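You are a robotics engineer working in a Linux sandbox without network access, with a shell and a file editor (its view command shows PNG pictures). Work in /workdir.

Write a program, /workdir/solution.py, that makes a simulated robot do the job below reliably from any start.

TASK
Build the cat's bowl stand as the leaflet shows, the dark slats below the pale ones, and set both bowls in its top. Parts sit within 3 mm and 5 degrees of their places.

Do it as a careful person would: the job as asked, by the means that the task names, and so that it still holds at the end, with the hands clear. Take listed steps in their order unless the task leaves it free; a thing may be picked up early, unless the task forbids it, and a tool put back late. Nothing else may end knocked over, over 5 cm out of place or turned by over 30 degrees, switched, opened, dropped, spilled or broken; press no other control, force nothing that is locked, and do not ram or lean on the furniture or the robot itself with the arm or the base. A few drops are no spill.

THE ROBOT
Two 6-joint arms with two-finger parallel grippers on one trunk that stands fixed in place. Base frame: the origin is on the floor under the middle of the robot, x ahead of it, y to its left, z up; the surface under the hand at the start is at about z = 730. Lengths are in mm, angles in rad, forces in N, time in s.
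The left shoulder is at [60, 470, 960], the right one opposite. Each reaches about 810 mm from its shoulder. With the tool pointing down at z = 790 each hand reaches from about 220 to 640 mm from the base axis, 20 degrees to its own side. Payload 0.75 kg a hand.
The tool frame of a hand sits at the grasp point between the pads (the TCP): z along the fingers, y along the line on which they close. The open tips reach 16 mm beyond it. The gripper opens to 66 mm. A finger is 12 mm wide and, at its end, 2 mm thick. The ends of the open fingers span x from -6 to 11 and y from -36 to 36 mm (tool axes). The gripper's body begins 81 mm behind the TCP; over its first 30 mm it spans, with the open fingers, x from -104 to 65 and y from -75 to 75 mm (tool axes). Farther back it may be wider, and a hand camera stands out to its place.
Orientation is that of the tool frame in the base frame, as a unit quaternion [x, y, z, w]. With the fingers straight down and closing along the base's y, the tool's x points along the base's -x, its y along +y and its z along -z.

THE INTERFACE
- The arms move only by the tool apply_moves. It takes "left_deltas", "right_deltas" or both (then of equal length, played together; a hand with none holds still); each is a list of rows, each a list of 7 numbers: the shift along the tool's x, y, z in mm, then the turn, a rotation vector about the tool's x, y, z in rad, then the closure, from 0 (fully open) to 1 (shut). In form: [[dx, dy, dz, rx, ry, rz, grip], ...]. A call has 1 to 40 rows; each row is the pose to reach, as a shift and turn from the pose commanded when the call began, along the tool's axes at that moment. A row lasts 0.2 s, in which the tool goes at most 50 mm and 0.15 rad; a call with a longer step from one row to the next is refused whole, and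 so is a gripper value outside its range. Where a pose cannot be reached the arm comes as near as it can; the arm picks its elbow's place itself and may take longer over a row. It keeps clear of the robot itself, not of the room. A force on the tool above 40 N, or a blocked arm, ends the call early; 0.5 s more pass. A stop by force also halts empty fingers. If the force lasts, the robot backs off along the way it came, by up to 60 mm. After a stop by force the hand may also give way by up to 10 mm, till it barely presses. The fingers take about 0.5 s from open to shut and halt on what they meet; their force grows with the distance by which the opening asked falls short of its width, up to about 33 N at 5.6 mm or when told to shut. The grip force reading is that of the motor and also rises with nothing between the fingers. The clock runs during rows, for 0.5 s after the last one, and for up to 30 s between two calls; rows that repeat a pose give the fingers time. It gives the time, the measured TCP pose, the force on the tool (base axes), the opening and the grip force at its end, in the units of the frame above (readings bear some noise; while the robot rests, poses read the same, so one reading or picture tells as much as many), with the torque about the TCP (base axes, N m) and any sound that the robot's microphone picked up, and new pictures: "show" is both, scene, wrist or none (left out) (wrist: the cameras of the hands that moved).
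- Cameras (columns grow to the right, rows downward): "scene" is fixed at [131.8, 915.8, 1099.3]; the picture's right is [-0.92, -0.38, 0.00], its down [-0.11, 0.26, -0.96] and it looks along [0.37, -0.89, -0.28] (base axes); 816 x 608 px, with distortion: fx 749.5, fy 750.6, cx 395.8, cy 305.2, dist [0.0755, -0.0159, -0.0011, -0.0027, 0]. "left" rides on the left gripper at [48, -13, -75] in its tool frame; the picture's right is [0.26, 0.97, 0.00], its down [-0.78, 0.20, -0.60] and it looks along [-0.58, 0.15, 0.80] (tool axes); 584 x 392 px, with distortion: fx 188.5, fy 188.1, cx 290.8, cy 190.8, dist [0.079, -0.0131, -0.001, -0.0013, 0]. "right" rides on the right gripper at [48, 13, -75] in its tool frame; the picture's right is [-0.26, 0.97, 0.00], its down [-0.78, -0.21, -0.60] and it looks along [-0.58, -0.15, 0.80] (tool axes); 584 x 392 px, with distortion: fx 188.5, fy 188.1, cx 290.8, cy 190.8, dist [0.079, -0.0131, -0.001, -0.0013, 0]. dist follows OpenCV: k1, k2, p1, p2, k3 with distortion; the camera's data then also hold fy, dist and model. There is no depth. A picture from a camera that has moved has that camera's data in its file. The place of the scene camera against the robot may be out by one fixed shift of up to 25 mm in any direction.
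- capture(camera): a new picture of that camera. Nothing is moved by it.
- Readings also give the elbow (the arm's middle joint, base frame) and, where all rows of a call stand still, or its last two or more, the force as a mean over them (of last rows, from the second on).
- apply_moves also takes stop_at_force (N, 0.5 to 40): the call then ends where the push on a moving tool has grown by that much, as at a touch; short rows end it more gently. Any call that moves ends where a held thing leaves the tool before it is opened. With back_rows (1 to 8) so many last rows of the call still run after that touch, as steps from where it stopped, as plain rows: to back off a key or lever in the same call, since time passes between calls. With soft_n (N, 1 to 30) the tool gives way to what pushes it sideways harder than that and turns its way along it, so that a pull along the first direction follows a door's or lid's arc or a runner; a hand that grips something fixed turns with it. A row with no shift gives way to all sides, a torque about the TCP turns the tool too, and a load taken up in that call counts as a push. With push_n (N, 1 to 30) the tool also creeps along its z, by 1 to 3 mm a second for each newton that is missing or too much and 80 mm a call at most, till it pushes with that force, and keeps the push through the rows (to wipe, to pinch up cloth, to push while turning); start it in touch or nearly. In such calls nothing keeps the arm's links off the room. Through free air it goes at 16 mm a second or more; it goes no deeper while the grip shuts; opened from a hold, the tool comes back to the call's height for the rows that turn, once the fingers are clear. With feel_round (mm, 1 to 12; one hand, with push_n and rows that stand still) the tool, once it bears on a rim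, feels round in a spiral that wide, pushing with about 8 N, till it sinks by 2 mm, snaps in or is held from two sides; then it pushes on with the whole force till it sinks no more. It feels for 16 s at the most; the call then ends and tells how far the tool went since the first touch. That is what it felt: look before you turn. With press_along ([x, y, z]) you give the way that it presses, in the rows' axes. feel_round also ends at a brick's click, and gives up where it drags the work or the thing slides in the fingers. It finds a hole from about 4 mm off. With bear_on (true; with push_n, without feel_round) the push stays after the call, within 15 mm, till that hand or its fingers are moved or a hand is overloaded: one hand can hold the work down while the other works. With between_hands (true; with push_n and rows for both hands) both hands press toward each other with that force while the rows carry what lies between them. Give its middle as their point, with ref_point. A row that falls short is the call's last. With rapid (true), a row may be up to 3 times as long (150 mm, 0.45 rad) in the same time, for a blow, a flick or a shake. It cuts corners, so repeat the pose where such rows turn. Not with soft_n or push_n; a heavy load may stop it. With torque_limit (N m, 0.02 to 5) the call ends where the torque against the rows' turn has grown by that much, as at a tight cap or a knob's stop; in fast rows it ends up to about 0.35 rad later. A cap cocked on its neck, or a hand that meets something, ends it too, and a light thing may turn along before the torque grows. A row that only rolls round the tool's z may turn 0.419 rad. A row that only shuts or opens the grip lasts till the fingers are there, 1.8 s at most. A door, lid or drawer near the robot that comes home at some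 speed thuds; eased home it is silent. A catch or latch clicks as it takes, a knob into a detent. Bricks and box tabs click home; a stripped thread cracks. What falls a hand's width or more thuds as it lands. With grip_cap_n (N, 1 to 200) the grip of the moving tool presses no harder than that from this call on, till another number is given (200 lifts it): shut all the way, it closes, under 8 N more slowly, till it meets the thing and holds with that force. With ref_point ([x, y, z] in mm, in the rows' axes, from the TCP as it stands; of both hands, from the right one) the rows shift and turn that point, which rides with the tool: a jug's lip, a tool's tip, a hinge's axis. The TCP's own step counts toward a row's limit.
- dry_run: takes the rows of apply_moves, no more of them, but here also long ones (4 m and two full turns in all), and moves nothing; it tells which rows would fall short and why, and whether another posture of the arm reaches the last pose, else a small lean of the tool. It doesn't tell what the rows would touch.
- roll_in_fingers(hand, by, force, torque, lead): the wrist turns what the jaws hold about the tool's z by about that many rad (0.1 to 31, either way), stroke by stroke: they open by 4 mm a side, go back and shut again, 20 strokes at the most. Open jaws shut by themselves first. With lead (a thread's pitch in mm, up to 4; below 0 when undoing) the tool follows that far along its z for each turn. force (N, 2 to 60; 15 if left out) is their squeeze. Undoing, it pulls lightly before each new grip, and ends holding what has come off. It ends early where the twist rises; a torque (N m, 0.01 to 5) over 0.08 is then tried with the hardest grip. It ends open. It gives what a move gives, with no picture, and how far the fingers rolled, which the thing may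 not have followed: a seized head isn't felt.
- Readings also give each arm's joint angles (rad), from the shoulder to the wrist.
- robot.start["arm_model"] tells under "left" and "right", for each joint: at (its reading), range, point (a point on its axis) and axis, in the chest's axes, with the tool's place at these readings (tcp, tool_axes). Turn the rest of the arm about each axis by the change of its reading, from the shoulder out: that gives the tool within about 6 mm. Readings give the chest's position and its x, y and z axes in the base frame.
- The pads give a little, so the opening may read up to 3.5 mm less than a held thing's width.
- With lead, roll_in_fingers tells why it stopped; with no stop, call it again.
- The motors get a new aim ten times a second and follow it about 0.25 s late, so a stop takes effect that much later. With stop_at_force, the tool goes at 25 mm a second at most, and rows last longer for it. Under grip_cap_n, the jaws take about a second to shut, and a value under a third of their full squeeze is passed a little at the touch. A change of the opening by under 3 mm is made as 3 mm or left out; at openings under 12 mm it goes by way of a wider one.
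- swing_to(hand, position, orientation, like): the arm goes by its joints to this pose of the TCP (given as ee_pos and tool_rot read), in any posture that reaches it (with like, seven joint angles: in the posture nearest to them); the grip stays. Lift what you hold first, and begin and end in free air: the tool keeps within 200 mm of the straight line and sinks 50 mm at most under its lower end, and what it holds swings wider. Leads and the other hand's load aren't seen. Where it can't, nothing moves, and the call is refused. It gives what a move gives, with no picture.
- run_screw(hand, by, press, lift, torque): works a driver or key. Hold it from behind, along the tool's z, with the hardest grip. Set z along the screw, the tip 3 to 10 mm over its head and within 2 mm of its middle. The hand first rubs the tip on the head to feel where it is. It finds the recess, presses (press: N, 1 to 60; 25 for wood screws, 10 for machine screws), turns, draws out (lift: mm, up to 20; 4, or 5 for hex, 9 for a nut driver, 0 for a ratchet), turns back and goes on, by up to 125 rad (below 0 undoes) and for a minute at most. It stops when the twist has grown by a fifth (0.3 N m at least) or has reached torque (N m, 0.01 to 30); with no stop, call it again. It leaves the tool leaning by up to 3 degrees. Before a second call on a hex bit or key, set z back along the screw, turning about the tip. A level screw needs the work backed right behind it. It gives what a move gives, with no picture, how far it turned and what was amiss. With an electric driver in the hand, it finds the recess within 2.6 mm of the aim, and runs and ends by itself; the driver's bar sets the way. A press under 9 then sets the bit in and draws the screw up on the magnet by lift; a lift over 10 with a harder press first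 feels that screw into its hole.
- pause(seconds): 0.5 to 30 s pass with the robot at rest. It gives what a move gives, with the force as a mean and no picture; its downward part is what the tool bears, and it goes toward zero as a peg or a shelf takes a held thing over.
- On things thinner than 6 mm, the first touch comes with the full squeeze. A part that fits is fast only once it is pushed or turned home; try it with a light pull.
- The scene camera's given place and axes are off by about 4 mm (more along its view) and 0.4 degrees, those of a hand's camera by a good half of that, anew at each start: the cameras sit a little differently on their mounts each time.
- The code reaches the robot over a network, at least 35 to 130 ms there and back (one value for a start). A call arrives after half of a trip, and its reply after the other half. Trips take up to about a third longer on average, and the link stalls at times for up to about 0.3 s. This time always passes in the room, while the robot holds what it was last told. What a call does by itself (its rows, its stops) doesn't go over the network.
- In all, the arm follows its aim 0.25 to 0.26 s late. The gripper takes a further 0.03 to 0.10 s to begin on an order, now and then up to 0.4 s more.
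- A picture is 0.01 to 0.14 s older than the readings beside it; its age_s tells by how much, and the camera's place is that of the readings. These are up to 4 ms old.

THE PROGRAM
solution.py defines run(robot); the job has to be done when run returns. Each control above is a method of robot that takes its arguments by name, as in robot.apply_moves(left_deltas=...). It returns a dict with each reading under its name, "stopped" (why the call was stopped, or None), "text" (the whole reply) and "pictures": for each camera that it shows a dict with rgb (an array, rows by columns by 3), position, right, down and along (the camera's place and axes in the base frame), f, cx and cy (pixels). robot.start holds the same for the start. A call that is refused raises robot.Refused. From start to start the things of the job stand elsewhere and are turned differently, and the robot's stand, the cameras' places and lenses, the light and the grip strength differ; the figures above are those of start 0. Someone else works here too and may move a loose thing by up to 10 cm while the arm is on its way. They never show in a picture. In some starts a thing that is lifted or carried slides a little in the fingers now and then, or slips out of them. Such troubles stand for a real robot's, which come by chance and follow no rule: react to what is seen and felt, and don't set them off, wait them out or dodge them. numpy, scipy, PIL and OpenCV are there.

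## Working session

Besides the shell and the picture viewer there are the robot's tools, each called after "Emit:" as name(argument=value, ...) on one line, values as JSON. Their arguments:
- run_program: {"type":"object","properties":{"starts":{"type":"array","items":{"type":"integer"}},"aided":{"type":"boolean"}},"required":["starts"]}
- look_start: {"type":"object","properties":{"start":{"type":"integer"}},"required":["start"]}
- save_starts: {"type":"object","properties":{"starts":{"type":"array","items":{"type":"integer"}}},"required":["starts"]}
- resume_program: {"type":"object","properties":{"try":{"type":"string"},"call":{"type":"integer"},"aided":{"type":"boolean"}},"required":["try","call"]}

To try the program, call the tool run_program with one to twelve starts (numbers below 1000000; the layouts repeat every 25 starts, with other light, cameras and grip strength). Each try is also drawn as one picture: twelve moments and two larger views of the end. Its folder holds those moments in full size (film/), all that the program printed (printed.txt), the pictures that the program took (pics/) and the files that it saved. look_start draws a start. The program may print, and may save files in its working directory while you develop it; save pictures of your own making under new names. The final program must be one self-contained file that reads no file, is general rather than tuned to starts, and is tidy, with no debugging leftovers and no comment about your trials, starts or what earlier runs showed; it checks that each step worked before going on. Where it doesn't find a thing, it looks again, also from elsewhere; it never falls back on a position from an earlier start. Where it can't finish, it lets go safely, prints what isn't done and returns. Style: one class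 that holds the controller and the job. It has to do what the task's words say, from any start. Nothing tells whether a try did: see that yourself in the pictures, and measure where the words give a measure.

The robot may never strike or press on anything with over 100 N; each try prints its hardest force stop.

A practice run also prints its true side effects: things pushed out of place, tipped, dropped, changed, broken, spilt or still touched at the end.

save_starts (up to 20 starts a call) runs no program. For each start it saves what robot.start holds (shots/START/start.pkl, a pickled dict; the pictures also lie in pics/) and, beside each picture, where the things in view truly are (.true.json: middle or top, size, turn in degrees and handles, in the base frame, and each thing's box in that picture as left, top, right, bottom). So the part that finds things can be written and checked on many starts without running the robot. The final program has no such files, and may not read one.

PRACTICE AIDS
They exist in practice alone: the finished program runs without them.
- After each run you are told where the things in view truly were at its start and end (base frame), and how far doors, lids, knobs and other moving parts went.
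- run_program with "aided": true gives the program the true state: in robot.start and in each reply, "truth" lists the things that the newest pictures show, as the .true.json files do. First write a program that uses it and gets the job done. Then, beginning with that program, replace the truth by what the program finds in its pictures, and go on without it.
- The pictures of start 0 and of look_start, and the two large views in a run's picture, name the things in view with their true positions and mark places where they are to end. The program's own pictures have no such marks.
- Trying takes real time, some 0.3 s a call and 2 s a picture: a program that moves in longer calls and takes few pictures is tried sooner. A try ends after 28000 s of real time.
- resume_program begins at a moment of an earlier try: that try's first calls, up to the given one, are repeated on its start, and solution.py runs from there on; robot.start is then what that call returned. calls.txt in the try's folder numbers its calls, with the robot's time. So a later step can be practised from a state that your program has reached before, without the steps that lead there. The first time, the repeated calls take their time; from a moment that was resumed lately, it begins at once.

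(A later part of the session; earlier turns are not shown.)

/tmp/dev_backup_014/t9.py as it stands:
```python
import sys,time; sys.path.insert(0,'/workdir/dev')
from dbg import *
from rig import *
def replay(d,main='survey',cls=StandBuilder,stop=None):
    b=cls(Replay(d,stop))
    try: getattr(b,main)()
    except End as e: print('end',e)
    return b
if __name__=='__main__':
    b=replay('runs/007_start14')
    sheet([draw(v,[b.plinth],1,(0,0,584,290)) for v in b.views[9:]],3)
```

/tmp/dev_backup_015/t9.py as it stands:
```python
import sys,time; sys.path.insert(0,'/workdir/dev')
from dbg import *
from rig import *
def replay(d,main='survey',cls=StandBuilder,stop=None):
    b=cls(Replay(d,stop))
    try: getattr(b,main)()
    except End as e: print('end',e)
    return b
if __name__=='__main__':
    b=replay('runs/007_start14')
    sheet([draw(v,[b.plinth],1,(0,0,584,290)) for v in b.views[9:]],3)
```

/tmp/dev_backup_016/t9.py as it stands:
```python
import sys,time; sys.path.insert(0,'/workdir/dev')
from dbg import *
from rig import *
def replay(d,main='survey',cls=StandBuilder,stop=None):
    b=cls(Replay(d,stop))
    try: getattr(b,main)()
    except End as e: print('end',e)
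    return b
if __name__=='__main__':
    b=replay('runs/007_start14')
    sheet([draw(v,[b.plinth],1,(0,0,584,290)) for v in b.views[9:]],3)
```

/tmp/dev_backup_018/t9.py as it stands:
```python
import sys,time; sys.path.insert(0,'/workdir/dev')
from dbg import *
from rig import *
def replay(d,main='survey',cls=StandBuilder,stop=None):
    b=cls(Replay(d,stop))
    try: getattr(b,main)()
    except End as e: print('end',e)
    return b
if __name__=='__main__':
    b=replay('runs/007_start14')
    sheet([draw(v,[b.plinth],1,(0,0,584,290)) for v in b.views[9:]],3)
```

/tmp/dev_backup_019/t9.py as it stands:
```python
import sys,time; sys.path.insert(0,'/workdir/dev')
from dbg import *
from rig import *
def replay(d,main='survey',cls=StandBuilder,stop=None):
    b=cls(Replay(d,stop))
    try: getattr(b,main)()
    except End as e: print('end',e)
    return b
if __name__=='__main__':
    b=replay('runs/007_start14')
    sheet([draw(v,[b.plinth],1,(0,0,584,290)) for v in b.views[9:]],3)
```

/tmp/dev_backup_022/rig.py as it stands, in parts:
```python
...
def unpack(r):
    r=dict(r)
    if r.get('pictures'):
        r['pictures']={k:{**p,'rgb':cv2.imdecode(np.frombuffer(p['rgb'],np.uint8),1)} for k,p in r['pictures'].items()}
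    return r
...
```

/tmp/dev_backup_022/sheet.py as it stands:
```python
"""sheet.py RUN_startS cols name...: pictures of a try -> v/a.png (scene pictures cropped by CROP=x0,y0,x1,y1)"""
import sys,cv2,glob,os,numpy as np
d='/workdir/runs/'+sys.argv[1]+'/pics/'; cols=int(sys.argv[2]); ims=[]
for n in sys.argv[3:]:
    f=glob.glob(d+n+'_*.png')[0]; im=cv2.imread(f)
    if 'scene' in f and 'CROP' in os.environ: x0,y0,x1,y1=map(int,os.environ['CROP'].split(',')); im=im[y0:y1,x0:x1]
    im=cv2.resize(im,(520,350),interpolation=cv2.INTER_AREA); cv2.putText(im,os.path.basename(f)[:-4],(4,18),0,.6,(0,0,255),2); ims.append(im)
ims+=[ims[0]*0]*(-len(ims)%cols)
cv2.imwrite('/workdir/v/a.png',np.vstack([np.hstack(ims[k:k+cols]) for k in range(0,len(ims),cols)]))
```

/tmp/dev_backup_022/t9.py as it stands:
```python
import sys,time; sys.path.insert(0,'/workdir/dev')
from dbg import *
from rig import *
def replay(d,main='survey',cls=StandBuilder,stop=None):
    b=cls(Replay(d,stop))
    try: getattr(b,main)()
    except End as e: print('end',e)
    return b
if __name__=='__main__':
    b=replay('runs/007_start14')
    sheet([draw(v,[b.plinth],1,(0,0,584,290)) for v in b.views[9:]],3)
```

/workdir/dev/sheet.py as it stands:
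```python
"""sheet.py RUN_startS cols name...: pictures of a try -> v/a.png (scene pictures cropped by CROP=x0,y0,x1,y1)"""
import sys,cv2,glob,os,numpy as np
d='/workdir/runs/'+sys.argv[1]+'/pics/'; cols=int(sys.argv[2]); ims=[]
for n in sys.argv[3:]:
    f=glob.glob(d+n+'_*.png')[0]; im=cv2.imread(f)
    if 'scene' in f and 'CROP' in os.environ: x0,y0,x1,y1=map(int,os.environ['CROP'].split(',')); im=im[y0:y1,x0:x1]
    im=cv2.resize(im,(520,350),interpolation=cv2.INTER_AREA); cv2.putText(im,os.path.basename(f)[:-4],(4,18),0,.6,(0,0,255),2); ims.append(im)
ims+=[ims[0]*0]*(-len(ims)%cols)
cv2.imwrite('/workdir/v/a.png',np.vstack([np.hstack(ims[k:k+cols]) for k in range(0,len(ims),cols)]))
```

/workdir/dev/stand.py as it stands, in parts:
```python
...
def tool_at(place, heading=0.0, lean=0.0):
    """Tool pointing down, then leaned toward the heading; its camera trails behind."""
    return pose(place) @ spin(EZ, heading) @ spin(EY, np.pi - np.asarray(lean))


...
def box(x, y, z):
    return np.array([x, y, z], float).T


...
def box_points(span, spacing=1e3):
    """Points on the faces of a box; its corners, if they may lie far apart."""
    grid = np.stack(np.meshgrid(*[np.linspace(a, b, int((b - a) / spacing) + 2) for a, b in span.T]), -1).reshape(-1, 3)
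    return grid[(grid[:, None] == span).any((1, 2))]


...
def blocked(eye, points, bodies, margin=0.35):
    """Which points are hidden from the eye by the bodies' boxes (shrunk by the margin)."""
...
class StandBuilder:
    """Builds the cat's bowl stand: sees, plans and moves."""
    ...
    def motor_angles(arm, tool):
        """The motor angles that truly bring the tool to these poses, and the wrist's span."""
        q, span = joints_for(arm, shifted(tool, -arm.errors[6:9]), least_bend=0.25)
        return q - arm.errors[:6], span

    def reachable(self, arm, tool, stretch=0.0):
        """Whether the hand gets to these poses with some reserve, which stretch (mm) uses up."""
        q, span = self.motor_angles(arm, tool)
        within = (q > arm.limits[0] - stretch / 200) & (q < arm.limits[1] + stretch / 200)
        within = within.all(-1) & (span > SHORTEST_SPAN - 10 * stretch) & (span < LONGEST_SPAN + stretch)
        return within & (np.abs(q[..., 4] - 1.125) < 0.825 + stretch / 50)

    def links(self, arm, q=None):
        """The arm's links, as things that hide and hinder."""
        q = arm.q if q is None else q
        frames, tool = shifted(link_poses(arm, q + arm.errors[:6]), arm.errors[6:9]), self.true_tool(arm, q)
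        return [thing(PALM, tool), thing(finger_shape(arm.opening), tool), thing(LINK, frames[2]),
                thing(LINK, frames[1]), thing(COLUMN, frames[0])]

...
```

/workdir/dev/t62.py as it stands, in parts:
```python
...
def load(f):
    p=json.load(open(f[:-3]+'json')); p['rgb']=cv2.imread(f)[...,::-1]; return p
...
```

Emit:
run_program(starts=[123,124,125,126,127,128,129,130])

```text
start 123: the program ran to its end; ended at 1031 s after 630 calls; force stops 0; side effects: none; picture: runs/024_start123/film.png
truly, at the start (base frame, mm): grooved leg middle [347.0, 102.0, 789.0], turned -97.0 degrees; grooved leg middle [346.0, 174.0, 789.0], turned -145.0 degrees; grooved leg middle [355.0, -59.0, 789.0], turned 160.0 degrees; grooved leg middle [414.0, 249.0, 789.0], turned 70.0 degrees; dark side slat middle [515.0, -138.0, 758.0], turned 0.0 degrees; dark side slat middle [515.0, -206.0, 758.0], turned 0.0 degrees; pale side slat middle [515.0, -172.0, 758.0], turned 0.0 degrees; pale side slat middle [515.0, -240.0, 758.0], turned 0.0 degrees; end panel middle [435.0, 480.0, 774.0], turned 0.0 degrees; end panel middle [575.0, 480.0, 774.0], turned 0.0 degrees; stand top middle [520.0, 360.0, 768.0], turned 0.0 degrees; cat bowl middle [439.0, -379.0, 763.0], turned 148.0 degrees; cat bowl middle [590.0, -323.0, 763.0], turned -90.0 degrees; stand plinth middle [560.0, 62.0, 753.0], turned -90.0 degrees; bowl stand job board middle [595.0, 62.0, 745.0], turned -90.0 degrees; bowl stand leaflet middle [766.0, 62.0, 875.0], turned -90.0 degrees
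truly, at the end (base frame, mm): grooved leg middle [620.0, -78.0, 797.0], turned 90.0 degrees; grooved leg middle [500.0, 202.0, 797.0], turned -90.0 degrees; grooved leg middle [500.0, -78.0, 797.0], turned 0.0 degrees; grooved leg middle [620.0, 202.0, 797.0], turned -180.0 degrees; dark side slat middle [500.0, 62.0, 781.0], turned 90.0 degrees; pale side slat middle [500.0, 62.0, 812.0], turned 90.0 degrees; end panel middle [560.0, 202.0, 797.0], turned 0.0 degrees; end panel middle [560.0, -78.0, 797.0], turned -180.0 degrees; stand top middle [560.0, 62.0, 837.0], turned -90.0 degrees; cat bowl middle [560.0, 128.0, 828.0], turned 161.0 degrees; cat bowl middle [562.0, -3.0, 828.0], turned -119.0 degrees; scrap tray middle [612.0, -450.0, 741.0], turned -90.0 degrees; clogged filter middle [695.0, -450.0, 747.0], turned -90.0 degrees
Trying anew, as the bowl is not where it was
The stand is built and both bowls are in it.

start 124: the program ran to its end; ended at 932 s after 589 calls; force stops 0; side effects: none; picture: runs/024_start124/film.png
truly, at the start (base frame, mm): grooved leg middle [361.0, 220.0, 789.0], turned -173.0 degrees; grooved leg middle [354.0, -22.0, 789.0], turned -162.0 degrees; grooved leg middle [360.0, 131.0, 789.0], turned 84.0 degrees; grooved leg middle [464.0, 97.0, 776.0], turned 78.0 degrees; dark side slat middle [515.0, -138.0, 758.0], turned 0.0 degrees; dark side slat middle [515.0, -206.0, 758.0], turned 0.0 degrees; pale side slat middle [515.0, -172.0, 758.0], turned 0.0 degrees; pale side slat middle [515.0, -240.0, 758.0], turned 0.0 degrees; end panel middle [435.0, 480.0, 774.0], turned 0.0 degrees; end panel middle [575.0, 480.0, 774.0], turned 0.0 degrees; stand top middle [520.0, 360.0, 768.0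], turned 0.0 degrees; cat bowl middle [391.0, -324.0, 763.0], turned 79.0 degrees; cat bowl middle [590.0, -323.0, 763.0], turned -90.0 degrees; stand plinth middle [560.0, 62.0, 753.0], turned -90.0 degrees; bowl stand job board middle [595.0, 62.0, 745.0], turned -90.0 degrees
truly, at the end (base frame, mm): grooved leg middle [499.0, 202.0, 797.0], turned -90.0 degrees; grooved leg middle [502.0, -78.0, 797.0], turned 1.0 degrees; grooved leg middle [619.0, 203.0, 797.0], turned -179.0 degrees; grooved leg middle [622.0, -77.0, 797.0], turned 91.0 degrees; dark side slat middle [500.0, 62.0, 781.0], turned 91.0 degrees; pale side slat middle [500.0, 62.0, 812.0], turned 91.0 degrees; end panel middle [562.0, -77.0, 797.0], turned -179.0 degrees; stand top middle [560.0, 62.0, 837.0], turned 91.0 degrees; cat bowl middle [560.0, 128.0, 828.0], turned -12.0 degrees; cat bowl middle [562.0, -4.0, 828.0], turned -149.0 degrees; scrap tray middle [612.0, -450.0, 741.0], turned -90.0 degrees
The stand is built and both bowls are in it.

start 125: the program ran to its end; ended at 970 s after 586 calls; force stops 0; side effects: none; picture: runs/024_start125/film.png
truly, at the start (base frame, mm): grooved leg middle [363.0, 1.0, 789.0], turned 160.0 degrees; grooved leg middle [451.0, 145.0, 756.0], turned -173.0 degrees; grooved leg middle [355.0, 85.0, 789.0], turned -116.0 degrees; grooved leg middle [448.0, -105.0, 756.0], turned 70.0 degrees; dark side slat middle [515.0, -140.0, 758.0], turned 0.0 degrees; dark side slat middle [515.0, -206.0, 758.0], turned 0.0 degrees; pale side slat middle [515.0, -172.0, 758.0], turned 0.0 degrees; pale side slat middle [515.0, -240.0, 758.0], turned 0.0 degrees; end panel middle [435.0, 480.0, 774.0], turned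 0.0 degrees; end panel middle [575.0, 480.0, 774.0], turned 0.0 degrees; stand top middle [520.0, 360.0, 768.0], turned 0.0 degrees; cat bowl middle [418.0, -364.0, 763.0], turned -62.0 degrees; cat bowl middle [590.0, -323.0, 763.0], turned -90.0 degrees; stand plinth middle [560.0, 62.0, 753.0], turned -90.0 degrees; bowl stand job board middle [595.0, 62.0, 745.0], turned -90.0 degrees
truly, at the end (base frame, mm): grooved leg middle [501.0, -78.0, 797.0], turned 0.0 degrees; grooved leg middle [619.0, 203.0, 797.0], turned -180.0 degrees; grooved leg middle [499.0, 202.0, 797.0], turned -90.0 degrees; grooved leg middle [621.0, -77.0, 797.0], turned -180.0 degrees; dark side slat middle [499.0, 62.0, 781.0], turned 90.0 degrees; pale side slat middle [499.0, 62.0, 812.0], turned 90.0 degrees; end panel middle [559.0, 203.0, 797.0], turned 0.0 degrees; stand top middle [560.0, 62.0, 837.0], turned 90.0 degrees; cat bowl middle [559.0, 128.0, 828.0], turned -179.0 degrees; cat bowl middle [560.0, -2.0, 828.0], turned -107.0 degrees; scrap tray middle [612.0, -450.0, 741.0], turned -90.0 degrees
The stand is built and both bowls are in it.

start 126: the program ran to its end; ended at 970 s after 578 calls; force stops 0; side effects: none; picture: runs/024_start126/film.png
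truly, at the start (base frame, mm): grooved leg middle [468.0, -42.0, 774.0], turned -62.0 degrees; grooved leg middle [366.0, -79.0, 789.0], turned 100.0 degrees; grooved leg middle [334.0, 20.0, 756.0], turned -113.0 degrees; grooved leg middle [359.0, -22.0, 789.0], turned 49.0 degrees; dark side slat middle [515.0, -138.0, 758.0], turned 0.0 degrees; dark side slat middle [515.0, -206.0, 758.0], turned 0.0 degrees; pale side slat middle [515.0, -172.0, 758.0], turned 0.0 degrees; pale side slat middle [515.0, -240.0, 758.0], turned 0.0 degrees; end panel middle [435.0, 480.0, 774.0], turned 0.0 degrees; end panel middle [575.0, 480.0, 774.0], turned 0.0 degrees; stand top middle [520.0, 360.0, 768.0], turned 0.0 degrees; cat bowl middle [407.0, -382.0, 763.0], turned -74.0 degrees; cat bowl middle [609.0, -319.0, 763.0], turned 89.0 degrees; stand plinth middle [560.0, 62.0, 753.0], turned -90.0 degrees; bowl stand job board middle [595.0, 62.0, 745.0], turned -90.0 degrees
truly, at the end (base frame, mm): grooved leg middle [619.0, 203.0, 797.0], turned -180.0 degrees; grooved leg middle [500.0, -78.0, 797.0], turned 0.0 degrees; grooved leg middle [620.0, -77.0, 797.0], turned -180.0 degrees; grooved leg middle [499.0, 202.0, 797.0], turned -90.0 degrees; dark side slat middle [499.0, 62.0, 781.0], turned 90.0 degrees; pale side slat middle [499.0, 63.0, 812.0], turned 90.0 degrees; end panel middle [560.0, -77.0, 797.0], turned -180.0 degrees; stand top middle [560.0, 62.0, 837.0], turned 90.0 degrees; cat bowl middle [559.0, 128.0, 828.0], turned -134.0 degrees; cat bowl middle [560.0, -3.0, 828.0], turned 74.0 degrees; scrap tray middle [612.0, -450.0, 741.0], turned -90.0 degrees; clogged filter middle [695.0, -450.0, 747.0], turned -90.0 degrees
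The stand is built and both bowls are in it.

start 127: the program ran to its end; ended at 1522 s after 816 calls; force stops 0; side effects: none; picture: runs/024_start127/film.png
truly, at the start (base frame, mm): grooved leg middle [366.0, 173.0, 789.0], turned 35.0 degrees; grooved leg middle [373.0, 234.0, 789.0], turned -13.0 degrees; grooved leg middle [376.0, -92.0, 789.0], turned 11.0 degrees; grooved leg middle [346.0, -148.0, 789.0], turned 37.0 degrees; dark side slat middle [515.0, -138.0, 758.0], turned 0.0 degrees; dark side slat middle [515.0, -206.0, 758.0], turned 0.0 degrees; pale side slat middle [515.0, -172.0, 758.0], turned 0.0 degrees; pale side slat middle [515.0, -240.0, 758.0], turned 0.0 degrees; end panel middle [435.0, 480.0, 774.0], turned 0.0 degrees; end panel middle [575.0, 480.0, 774.0], turned 0.0 degrees; stand top middle [520.0, 360.0, 768.0], turned 0.0 degrees; cat bowl middle [440.0, -323.0, 763.0], turned -90.0 degrees; cat bowl middle [590.0, -323.0, 763.0], turned -90.0 degrees; stand plinth middle [560.0, 62.0, 753.0], turned -90.0 degrees; bowl stand job board middle [595.0, 62.0, 745.0], turned -90.0 degrees; scrap tray middle [612.0, -450.0, 741.0], turned -90.0 degrees
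truly, at the end (base frame, mm): grooved leg middle [620.0, 202.0, 797.0], turned -180.0 degrees; grooved leg middle [500.0, 202.0, 797.0], turned -90.0 degrees; grooved leg middle [500.0, -78.0, 797.0], turned 0.0 degrees; grooved leg middle [620.0, -78.0, 797.0], turned 90.0 degrees; dark side slat middle [500.0, 62.0, 781.0], turned 90.0 degrees; pale side slat middle [500.0, 62.0, 812.0], turned 90.0 degrees; end panel middle [561.0, 202.0, 797.0], turned 0.0 degrees; stand top middle [560.0, 62.0, 837.0], turned -90.0 degrees; cat bowl middle [559.0, 126.0, 828.0], turned -89.0 degrees; cat bowl middle [560.0, -4.0, 828.0], turned -121.0 degrees; scrap tray middle [612.0, -450.0, 741.0], turned -90.0 degrees; clogged filter middle [695.0, -450.0, 747.0], turned -90.0 degrees
Trying anew, as the far dark slat does not sit right
Trying anew, as no dark slat is found within reach
Trying anew, as no dark slat is found within reach
Trying anew, as no dark slat is found within reach
Trying anew, as no dark slat is found within reach
Trying anew, as no dark slat is found within reach
Trying anew, as no dark slat is found within reach
The stand is built and both bowls are in it.

start 128: the program ran to its end; ended at 909 s after 565 calls; force stops 0; side effects: none; picture: runs/024_start128/film.png
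truly, at the start (base frame, mm): grooved leg middle [342.0, 157.0, 789.0], turned 168.0 degrees; grooved leg middle [389.0, 239.0, 789.0], turned -46.0 degrees; grooved leg middle [450.0, 212.0, 789.0], turned 5.0 degrees; grooved leg middle [553.0, -316.0, 789.0], turned 91.0 degrees; dark side slat middle [515.0, -138.0, 758.0], turned 0.0 degrees; dark side slat middle [515.0, -206.0, 758.0], turned 0.0 degrees; pale side slat middle [515.0, -172.0, 758.0], turned 0.0 degrees; pale side slat middle [366.0, -131.0, 758.0], turned 89.0 degrees; end panel middle [435.0, 480.0, 774.0], turned 0.0 degrees; end panel middle [575.0, 480.0, 774.0], turned 0.0 degrees; stand top middle [520.0, 360.0, 768.0], turned 0.0 degrees; cat bowl middle [428.0, -396.0, 762.0], turned 69.0 degrees; cat bowl middle [674.0, -305.0, 763.0], turned -124.0 degrees; stand plinth middle [560.0, 62.0, 753.0], turned -90.0 degrees; bowl stand job board middle [595.0, 62.0, 745.0], turned -90.0 degrees
truly, at the end (base frame, mm): grooved leg middle [618.0, -78.0, 797.0], turned 90.0 degrees; grooved leg middle [499.0, 202.0, 797.0], turned -90.0 degrees; grooved leg middle [619.0, 202.0, 797.0], turned 180.0 degrees; grooved leg middle [498.0, -78.0, 797.0], turned 0.0 degrees; dark side slat middle [499.0, 63.0, 781.0], turned 90.0 degrees; pale side slat middle [499.0, 62.0, 812.0], turned 90.0 degrees; end panel middle [558.0, 202.0, 797.0], turned 0.0 degrees; end panel middle [558.0, -78.0, 797.0], turned 180.0 degrees; stand top middle [559.0, 62.0, 837.0], turned 90.0 degrees; cat bowl middle [559.0, -3.0, 828.0], turned 173.0 degrees; cat bowl middle [560.0, 128.0, 828.0], turned 161.0 degrees; scrap tray middle [612.0, -450.0, 741.0], turned -90.0 degrees
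Trying anew, as the bowl is not where it was
The stand is built and both bowls are in it.

start 129: the program ran to its end; ended at 1562 s after 822 calls; force stops 0; side effects: none; picture: runs/024_start129/film.png
truly, at the start (base frame, mm): grooved leg middle [349.0, -84.0, 789.0], turned 53.0 degrees; grooved leg middle [471.0, 98.0, 776.0], turned -113.0 degrees; grooved leg middle [384.0, 215.0, 789.0], turned 167.0 degrees; grooved leg middle [353.0, -175.0, 789.0], turned -161.0 degrees; dark side slat middle [515.0, -138.0, 758.0], turned 0.0 degrees; dark side slat middle [515.0, -206.0, 758.0], turned 0.0 degrees; pale side slat middle [515.0, -172.0, 758.0], turned 0.0 degrees; pale side slat middle [515.0, -240.0, 758.0], turned 0.0 degrees; end panel middle [435.0, 480.0, 774.0], turned 0.0 degrees; end panel middle [575.0, 480.0, 774.0], turned 0.0 degrees; stand top middle [520.0, 360.0, 768.0], turned 0.0 degrees; cat bowl middle [418.0, -386.0, 763.0], turned 129.0 degrees; cat bowl middle [590.0, -323.0, 763.0], turned -90.0 degrees; stand plinth middle [560.0, 62.0, 753.0], turned -90.0 degrees; bowl stand job board middle [595.0, 62.0, 745.0], turned -90.0 degrees
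truly, at the end (base frame, mm): grooved leg middle [496.0, 201.0, 798.0], turned -89.0 degrees; grooved leg middle [623.0, -77.0, 797.0], turned 91.0 degrees; grooved leg middle [621.0, 202.0, 800.0], turned -179.0 degrees; grooved leg middle [501.0, -79.0, 797.0], turned 1.0 degrees; dark side slat middle [621.0, 63.0, 781.0], turned 90.0 degrees; dark side slat middle [499.0, 61.0, 781.0], turned 91.0 degrees; pale side slat middle [623.0, 62.0, 812.0], turned 90.0 degrees; pale side slat middle [498.0, 61.0, 812.0], turned 91.0 degrees; end panel middle [563.0, -78.0, 797.0], turned -179.0 degrees; end panel middle [558.0, 197.0, 843.0], turned 1.0 degrees; stand top middle [520.0, 360.0, 768.0], turned 0.0 degrees; cat bowl middle [418.0, -386.0, 763.0], turned 129.0 degrees; cat bowl middle [590.0, -323.0, 763.0], turned -90.0 degrees; scrap tray middle [612.0, -450.0, 741.0], turned -90.0 degrees
Trying anew, as the end panel is not where it was
Trying anew, as no end panel is found within reach
Trying anew, as no end panel is found within reach
Trying anew, as no end panel is found within reach
Trying anew, as no end panel is found within reach
Trying anew, as no end panel is found within reach
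Trying anew, as no leg is found within reach
Trying anew, as no leg is found within reach
Trying anew, as no leg is found within reach
Stopped because no leg is found within reach
Not done: far left leg, left end panel, top, right bowl, left bowl

start 130: the program ran to its end; ended at 864 s after 533 calls; force stops 0; side effects: none; picture: runs/024_start130/film.png
truly, at the start (base frame, mm): grooved leg middle [366.0, 252.0, 773.0], turned -2.0 degrees; grooved leg middle [311.0, 28.0, 789.0], turned -168.0 degrees; grooved leg middle [320.0, 234.0, 789.0], turned -1.0 degrees; grooved leg middle [395.0, -72.0, 789.0], turned 178.0 degrees; dark side slat middle [465.0, -138.0, 758.0], turned 0.0 degrees; dark side slat middle [465.0, -206.0, 758.0], turned 0.0 degrees; pale side slat middle [465.0, -172.0, 758.0], turned 0.0 degrees; pale side slat middle [287.0, -176.0, 758.0], turned -88.0 degrees; end panel middle [385.0, 480.0, 774.0], turned 0.0 degrees; end panel middle [525.0, 480.0, 774.0], turned 0.0 degrees; stand top middle [470.0, 360.0, 768.0], turned 0.0 degrees; cat bowl middle [387.0, -359.0, 763.0], turned 91.0 degrees; cat bowl middle [540.0, -323.0, 763.0], turned -90.0 degrees; stand plinth middle [510.0, 62.0, 753.0], turned -90.0 degrees; bowl stand job board middle [545.0, 62.0, 745.0], turned -90.0 degrees; bowl stand leaflet middle [716.0, 62.0, 875.0], turned -90.0 degrees
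truly, at the end (base frame, mm): grooved leg middle [570.0, -78.0, 797.0], turned 90.0 degrees; grooved leg middle [570.0, 202.0, 797.0], turned 180.0 degrees; grooved leg middle [450.0, 202.0, 797.0], turned -90.0 degrees; grooved leg middle [450.0, -78.0, 797.0], turned 0.0 degrees; dark side slat middle [450.0, 63.0, 781.0], turned 90.0 degrees; pale side slat middle [450.0, 62.0, 812.0], turned 90.0 degrees; end panel middle [510.0, -77.0, 797.0], turned -180.0 degrees; end panel middle [510.0, 203.0, 797.0], turned 0.0 degrees; stand top middle [510.0, 62.0, 837.0], turned 90.0 degrees; cat bowl middle [511.0, 126.0, 828.0], turned -29.0 degrees; cat bowl middle [510.0, -4.0, 828.0], turned -121.0 degrees; scrap tray middle [562.0, -450.0, 741.0], turned -90.0 degrees; clogged filter middle [645.0, -450.0, 747.0], turned -90.0 degrees; baffle nut middle [740.0, -450.0, 833.0], turned -90.0 degrees; trap bowl middle [740.0, -450.0, 828.0], turned -90.0 degrees
The stand is built and both bowls are in it.
```

```bash
cd /workdir/dev; for s in 129 127; do ls ../runs/024_start$s/pics | grep png | awk -F'[_.]' -v a=$([ $s = 129 ] && echo 415 || echo 190) '$1>=a && $1<=a+100 {printf "%s%s ", $1, substr($2,1,1)}'; echo; done
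```

```text
419l 420s 423r 424s 430r 433r 434l 435s 437r 438l 440r 441l 442s 450r 451l 452s 455l 456s 462l 464l 465s 467l 469l 470s 477l 478s 480l 482l 485r 486s 489l 491l 493l 495l 497l 499l 501l 503l 506l 508l 510l 513r 515r 
190r 191s 198r 199s 202l 203s 209l 213l 214r 215s 217l 218r 220l 221r 222s 224l 225r 226s 228l 229r 230s 232l 233r 234s 241l 242r 243s 246l 248l 252r 253s 255r 256s 262r 265r 266l 267s 269r 270l 272r 273l 274s 282r 283l 284s 287l 289l 
```

```bash
cd /workdir/dev && python sheet.py 024_start129 3 455 462 464 465 467 469 470 477 478 480 482 485
```

```text
(no output)
```

View /workdir/v/a.png

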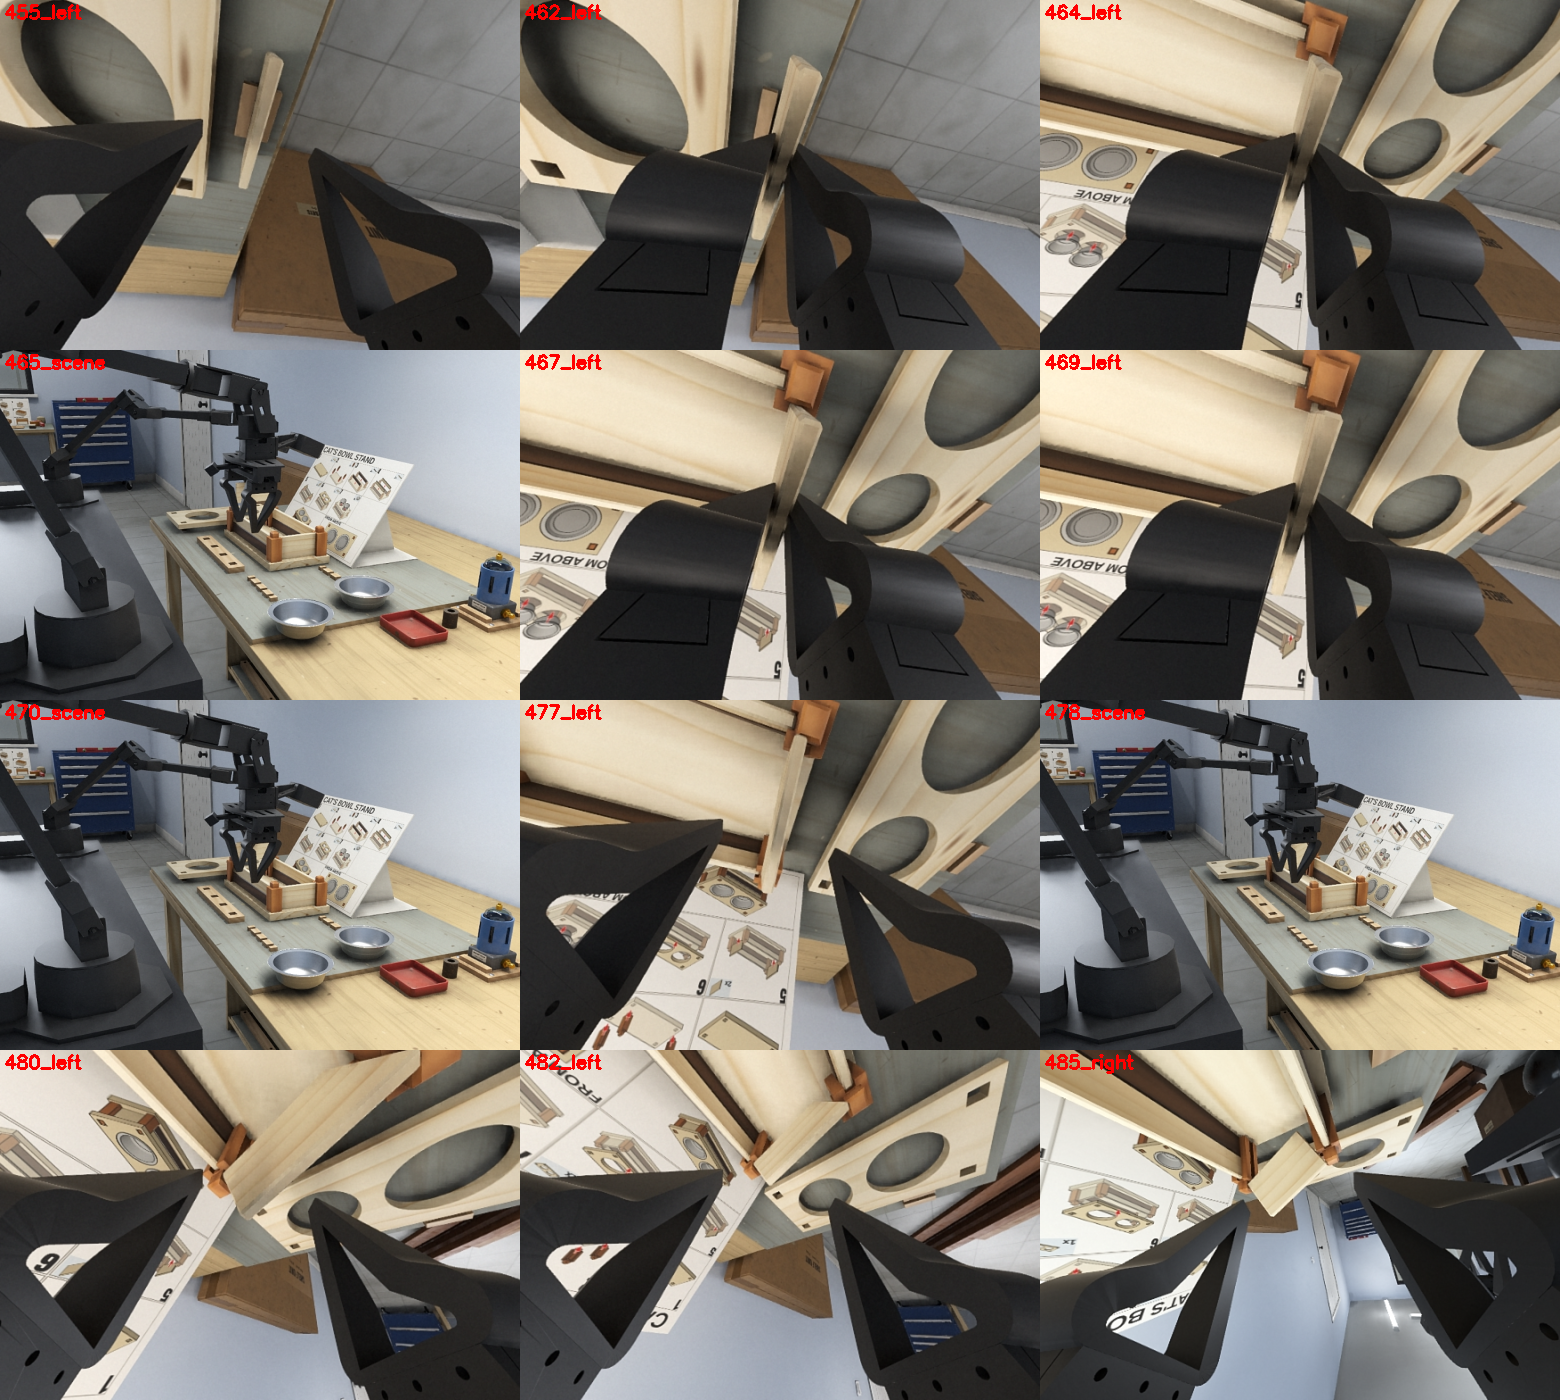

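```bash
cd /workdir/dev && ls ../runs/024_start127/pics | grep png | awk -F'[_.]' '$1>=150 && $1<=190 {printf "%s%s ", $1, substr($2,1,1)}'; echo; ls ../runs/024_start127/pics | grep png | awk -F'[_.]' '$1>=290 && $1<=600 && $2=="scene" {printf "%s%s ", $1, substr($2,1,1)}'; python sheet.py 024_start127 3 228 229 232 233 241 242 246 248 252
```

```text
150r 151s 154l 155s 161l 164l 165s 167l 169l 170s 176l 177s 180r 181s 187r 190r 
572s 581s 589s 593s 
```

View /workdir/v/a.png

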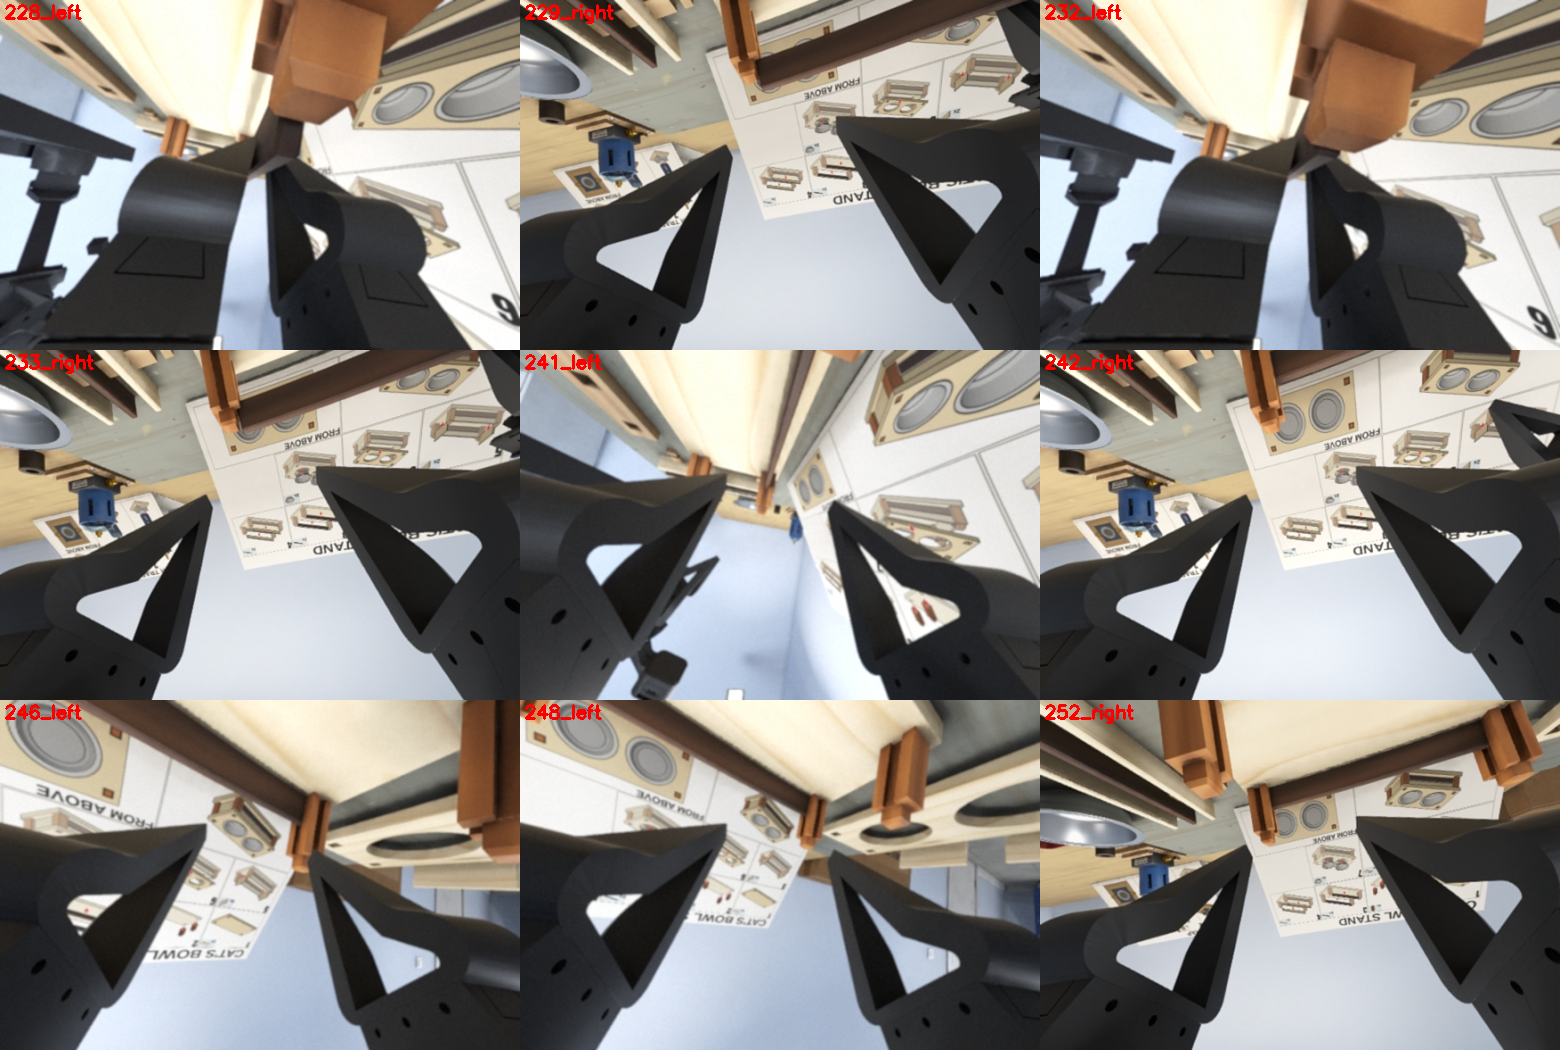

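```bash
cd /workdir/dev && export OMP_NUM_THREADS=1 OPENBLAS_NUM_THREADS=1
cat > t63.py <<'EOF'
from t9 import *
import glob,json
eyes={}
for f in sorted(glob.glob('../runs/*/pics/000_scene.json')):
    s=int(f.split('/')[2].split('start')[-1]); eyes[s]=np.array(json.load(open(f))['position'])
with open('/workdir/runs/023_start113/calls.pkl','rb') as f: st=unpack(pickle.load(f)[2])
b=StandBuilder(Record(start=st)); pts=box_points(box((490,630),(-90,215),(770,870)),30)
for off in [(270,70,40),(270,70,120),(270,70,170),(220,70,120),(200,120,120),(180,160,80),(150,200,60),(200,150,150),(240,120,150)]:
    h=[]
    for s,e in eyes.items():
        arm=b.arms['left' if e[1]>0 else 'right']; T=tool_at(arm.shoulder+(off[0],-off[1]*arm.side,off[2])); q,span=b.motor_angles(arm,T)
        sh={5:(-50,0,0),9:(-50,100,0),22:(-50,100,0),14:(-100,100,0)}.get(s%25,(0,0,0))
        h.append(blocked(e,pts+sh,b.links(arm,q)).mean())
    h=np.array(h); print(off,'reach',b.reachable(arm,T),q.round(2),'mean %.2f  >0.2: %d/%d max %.2f'%(h.mean(),(h>.2).sum(),len(h),h.max()))
EOF
python t63.py
```

```text
(270, 70, 40) reach True [-0.25 -0.04  1.84  0.    1.35 -0.25] mean 0.22  >0.2: 32/78 max 0.89
(270, 70, 120) reach True [-0.25 -0.07  1.59  0.    1.62 -0.25] mean 0.03  >0.2: 3/78 max 0.40
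(270, 70, 170) reach True [-0.25 -0.05  1.4   0.    1.79 -0.25] mean 0.00  >0.2: 0/78 max 0.07
(220, 70, 120) reach True [-0.31 -0.23  1.72  0.    1.64 -0.31] mean 0.03  >0.2: 3/78 max 0.45
(200, 120, 120) reach True [-0.54 -0.22  1.72  0.    1.64 -0.54] mean 0.01  >0.2: 2/78 max 0.26
(180, 160, 80) reach True [-0.73 -0.19  1.83  0.    1.5  -0.73] mean 0.01  >0.2: 3/78 max 0.27
(150, 200, 60) reach True [-0.93 -0.15  1.87  0.    1.43 -0.93] mean 0.00  >0.2: 0/78 max 0.18
(200, 150, 150) reach True [-0.64 -0.15  1.56  0.    1.73 -0.64] mean 0.00  >0.2: 0/78 max 0.04
(240, 120, 150) reach True [-0.46 -0.09  1.51  0.    1.72 -0.46] mean 0.00  >0.2: 0/78 max 0.07
```

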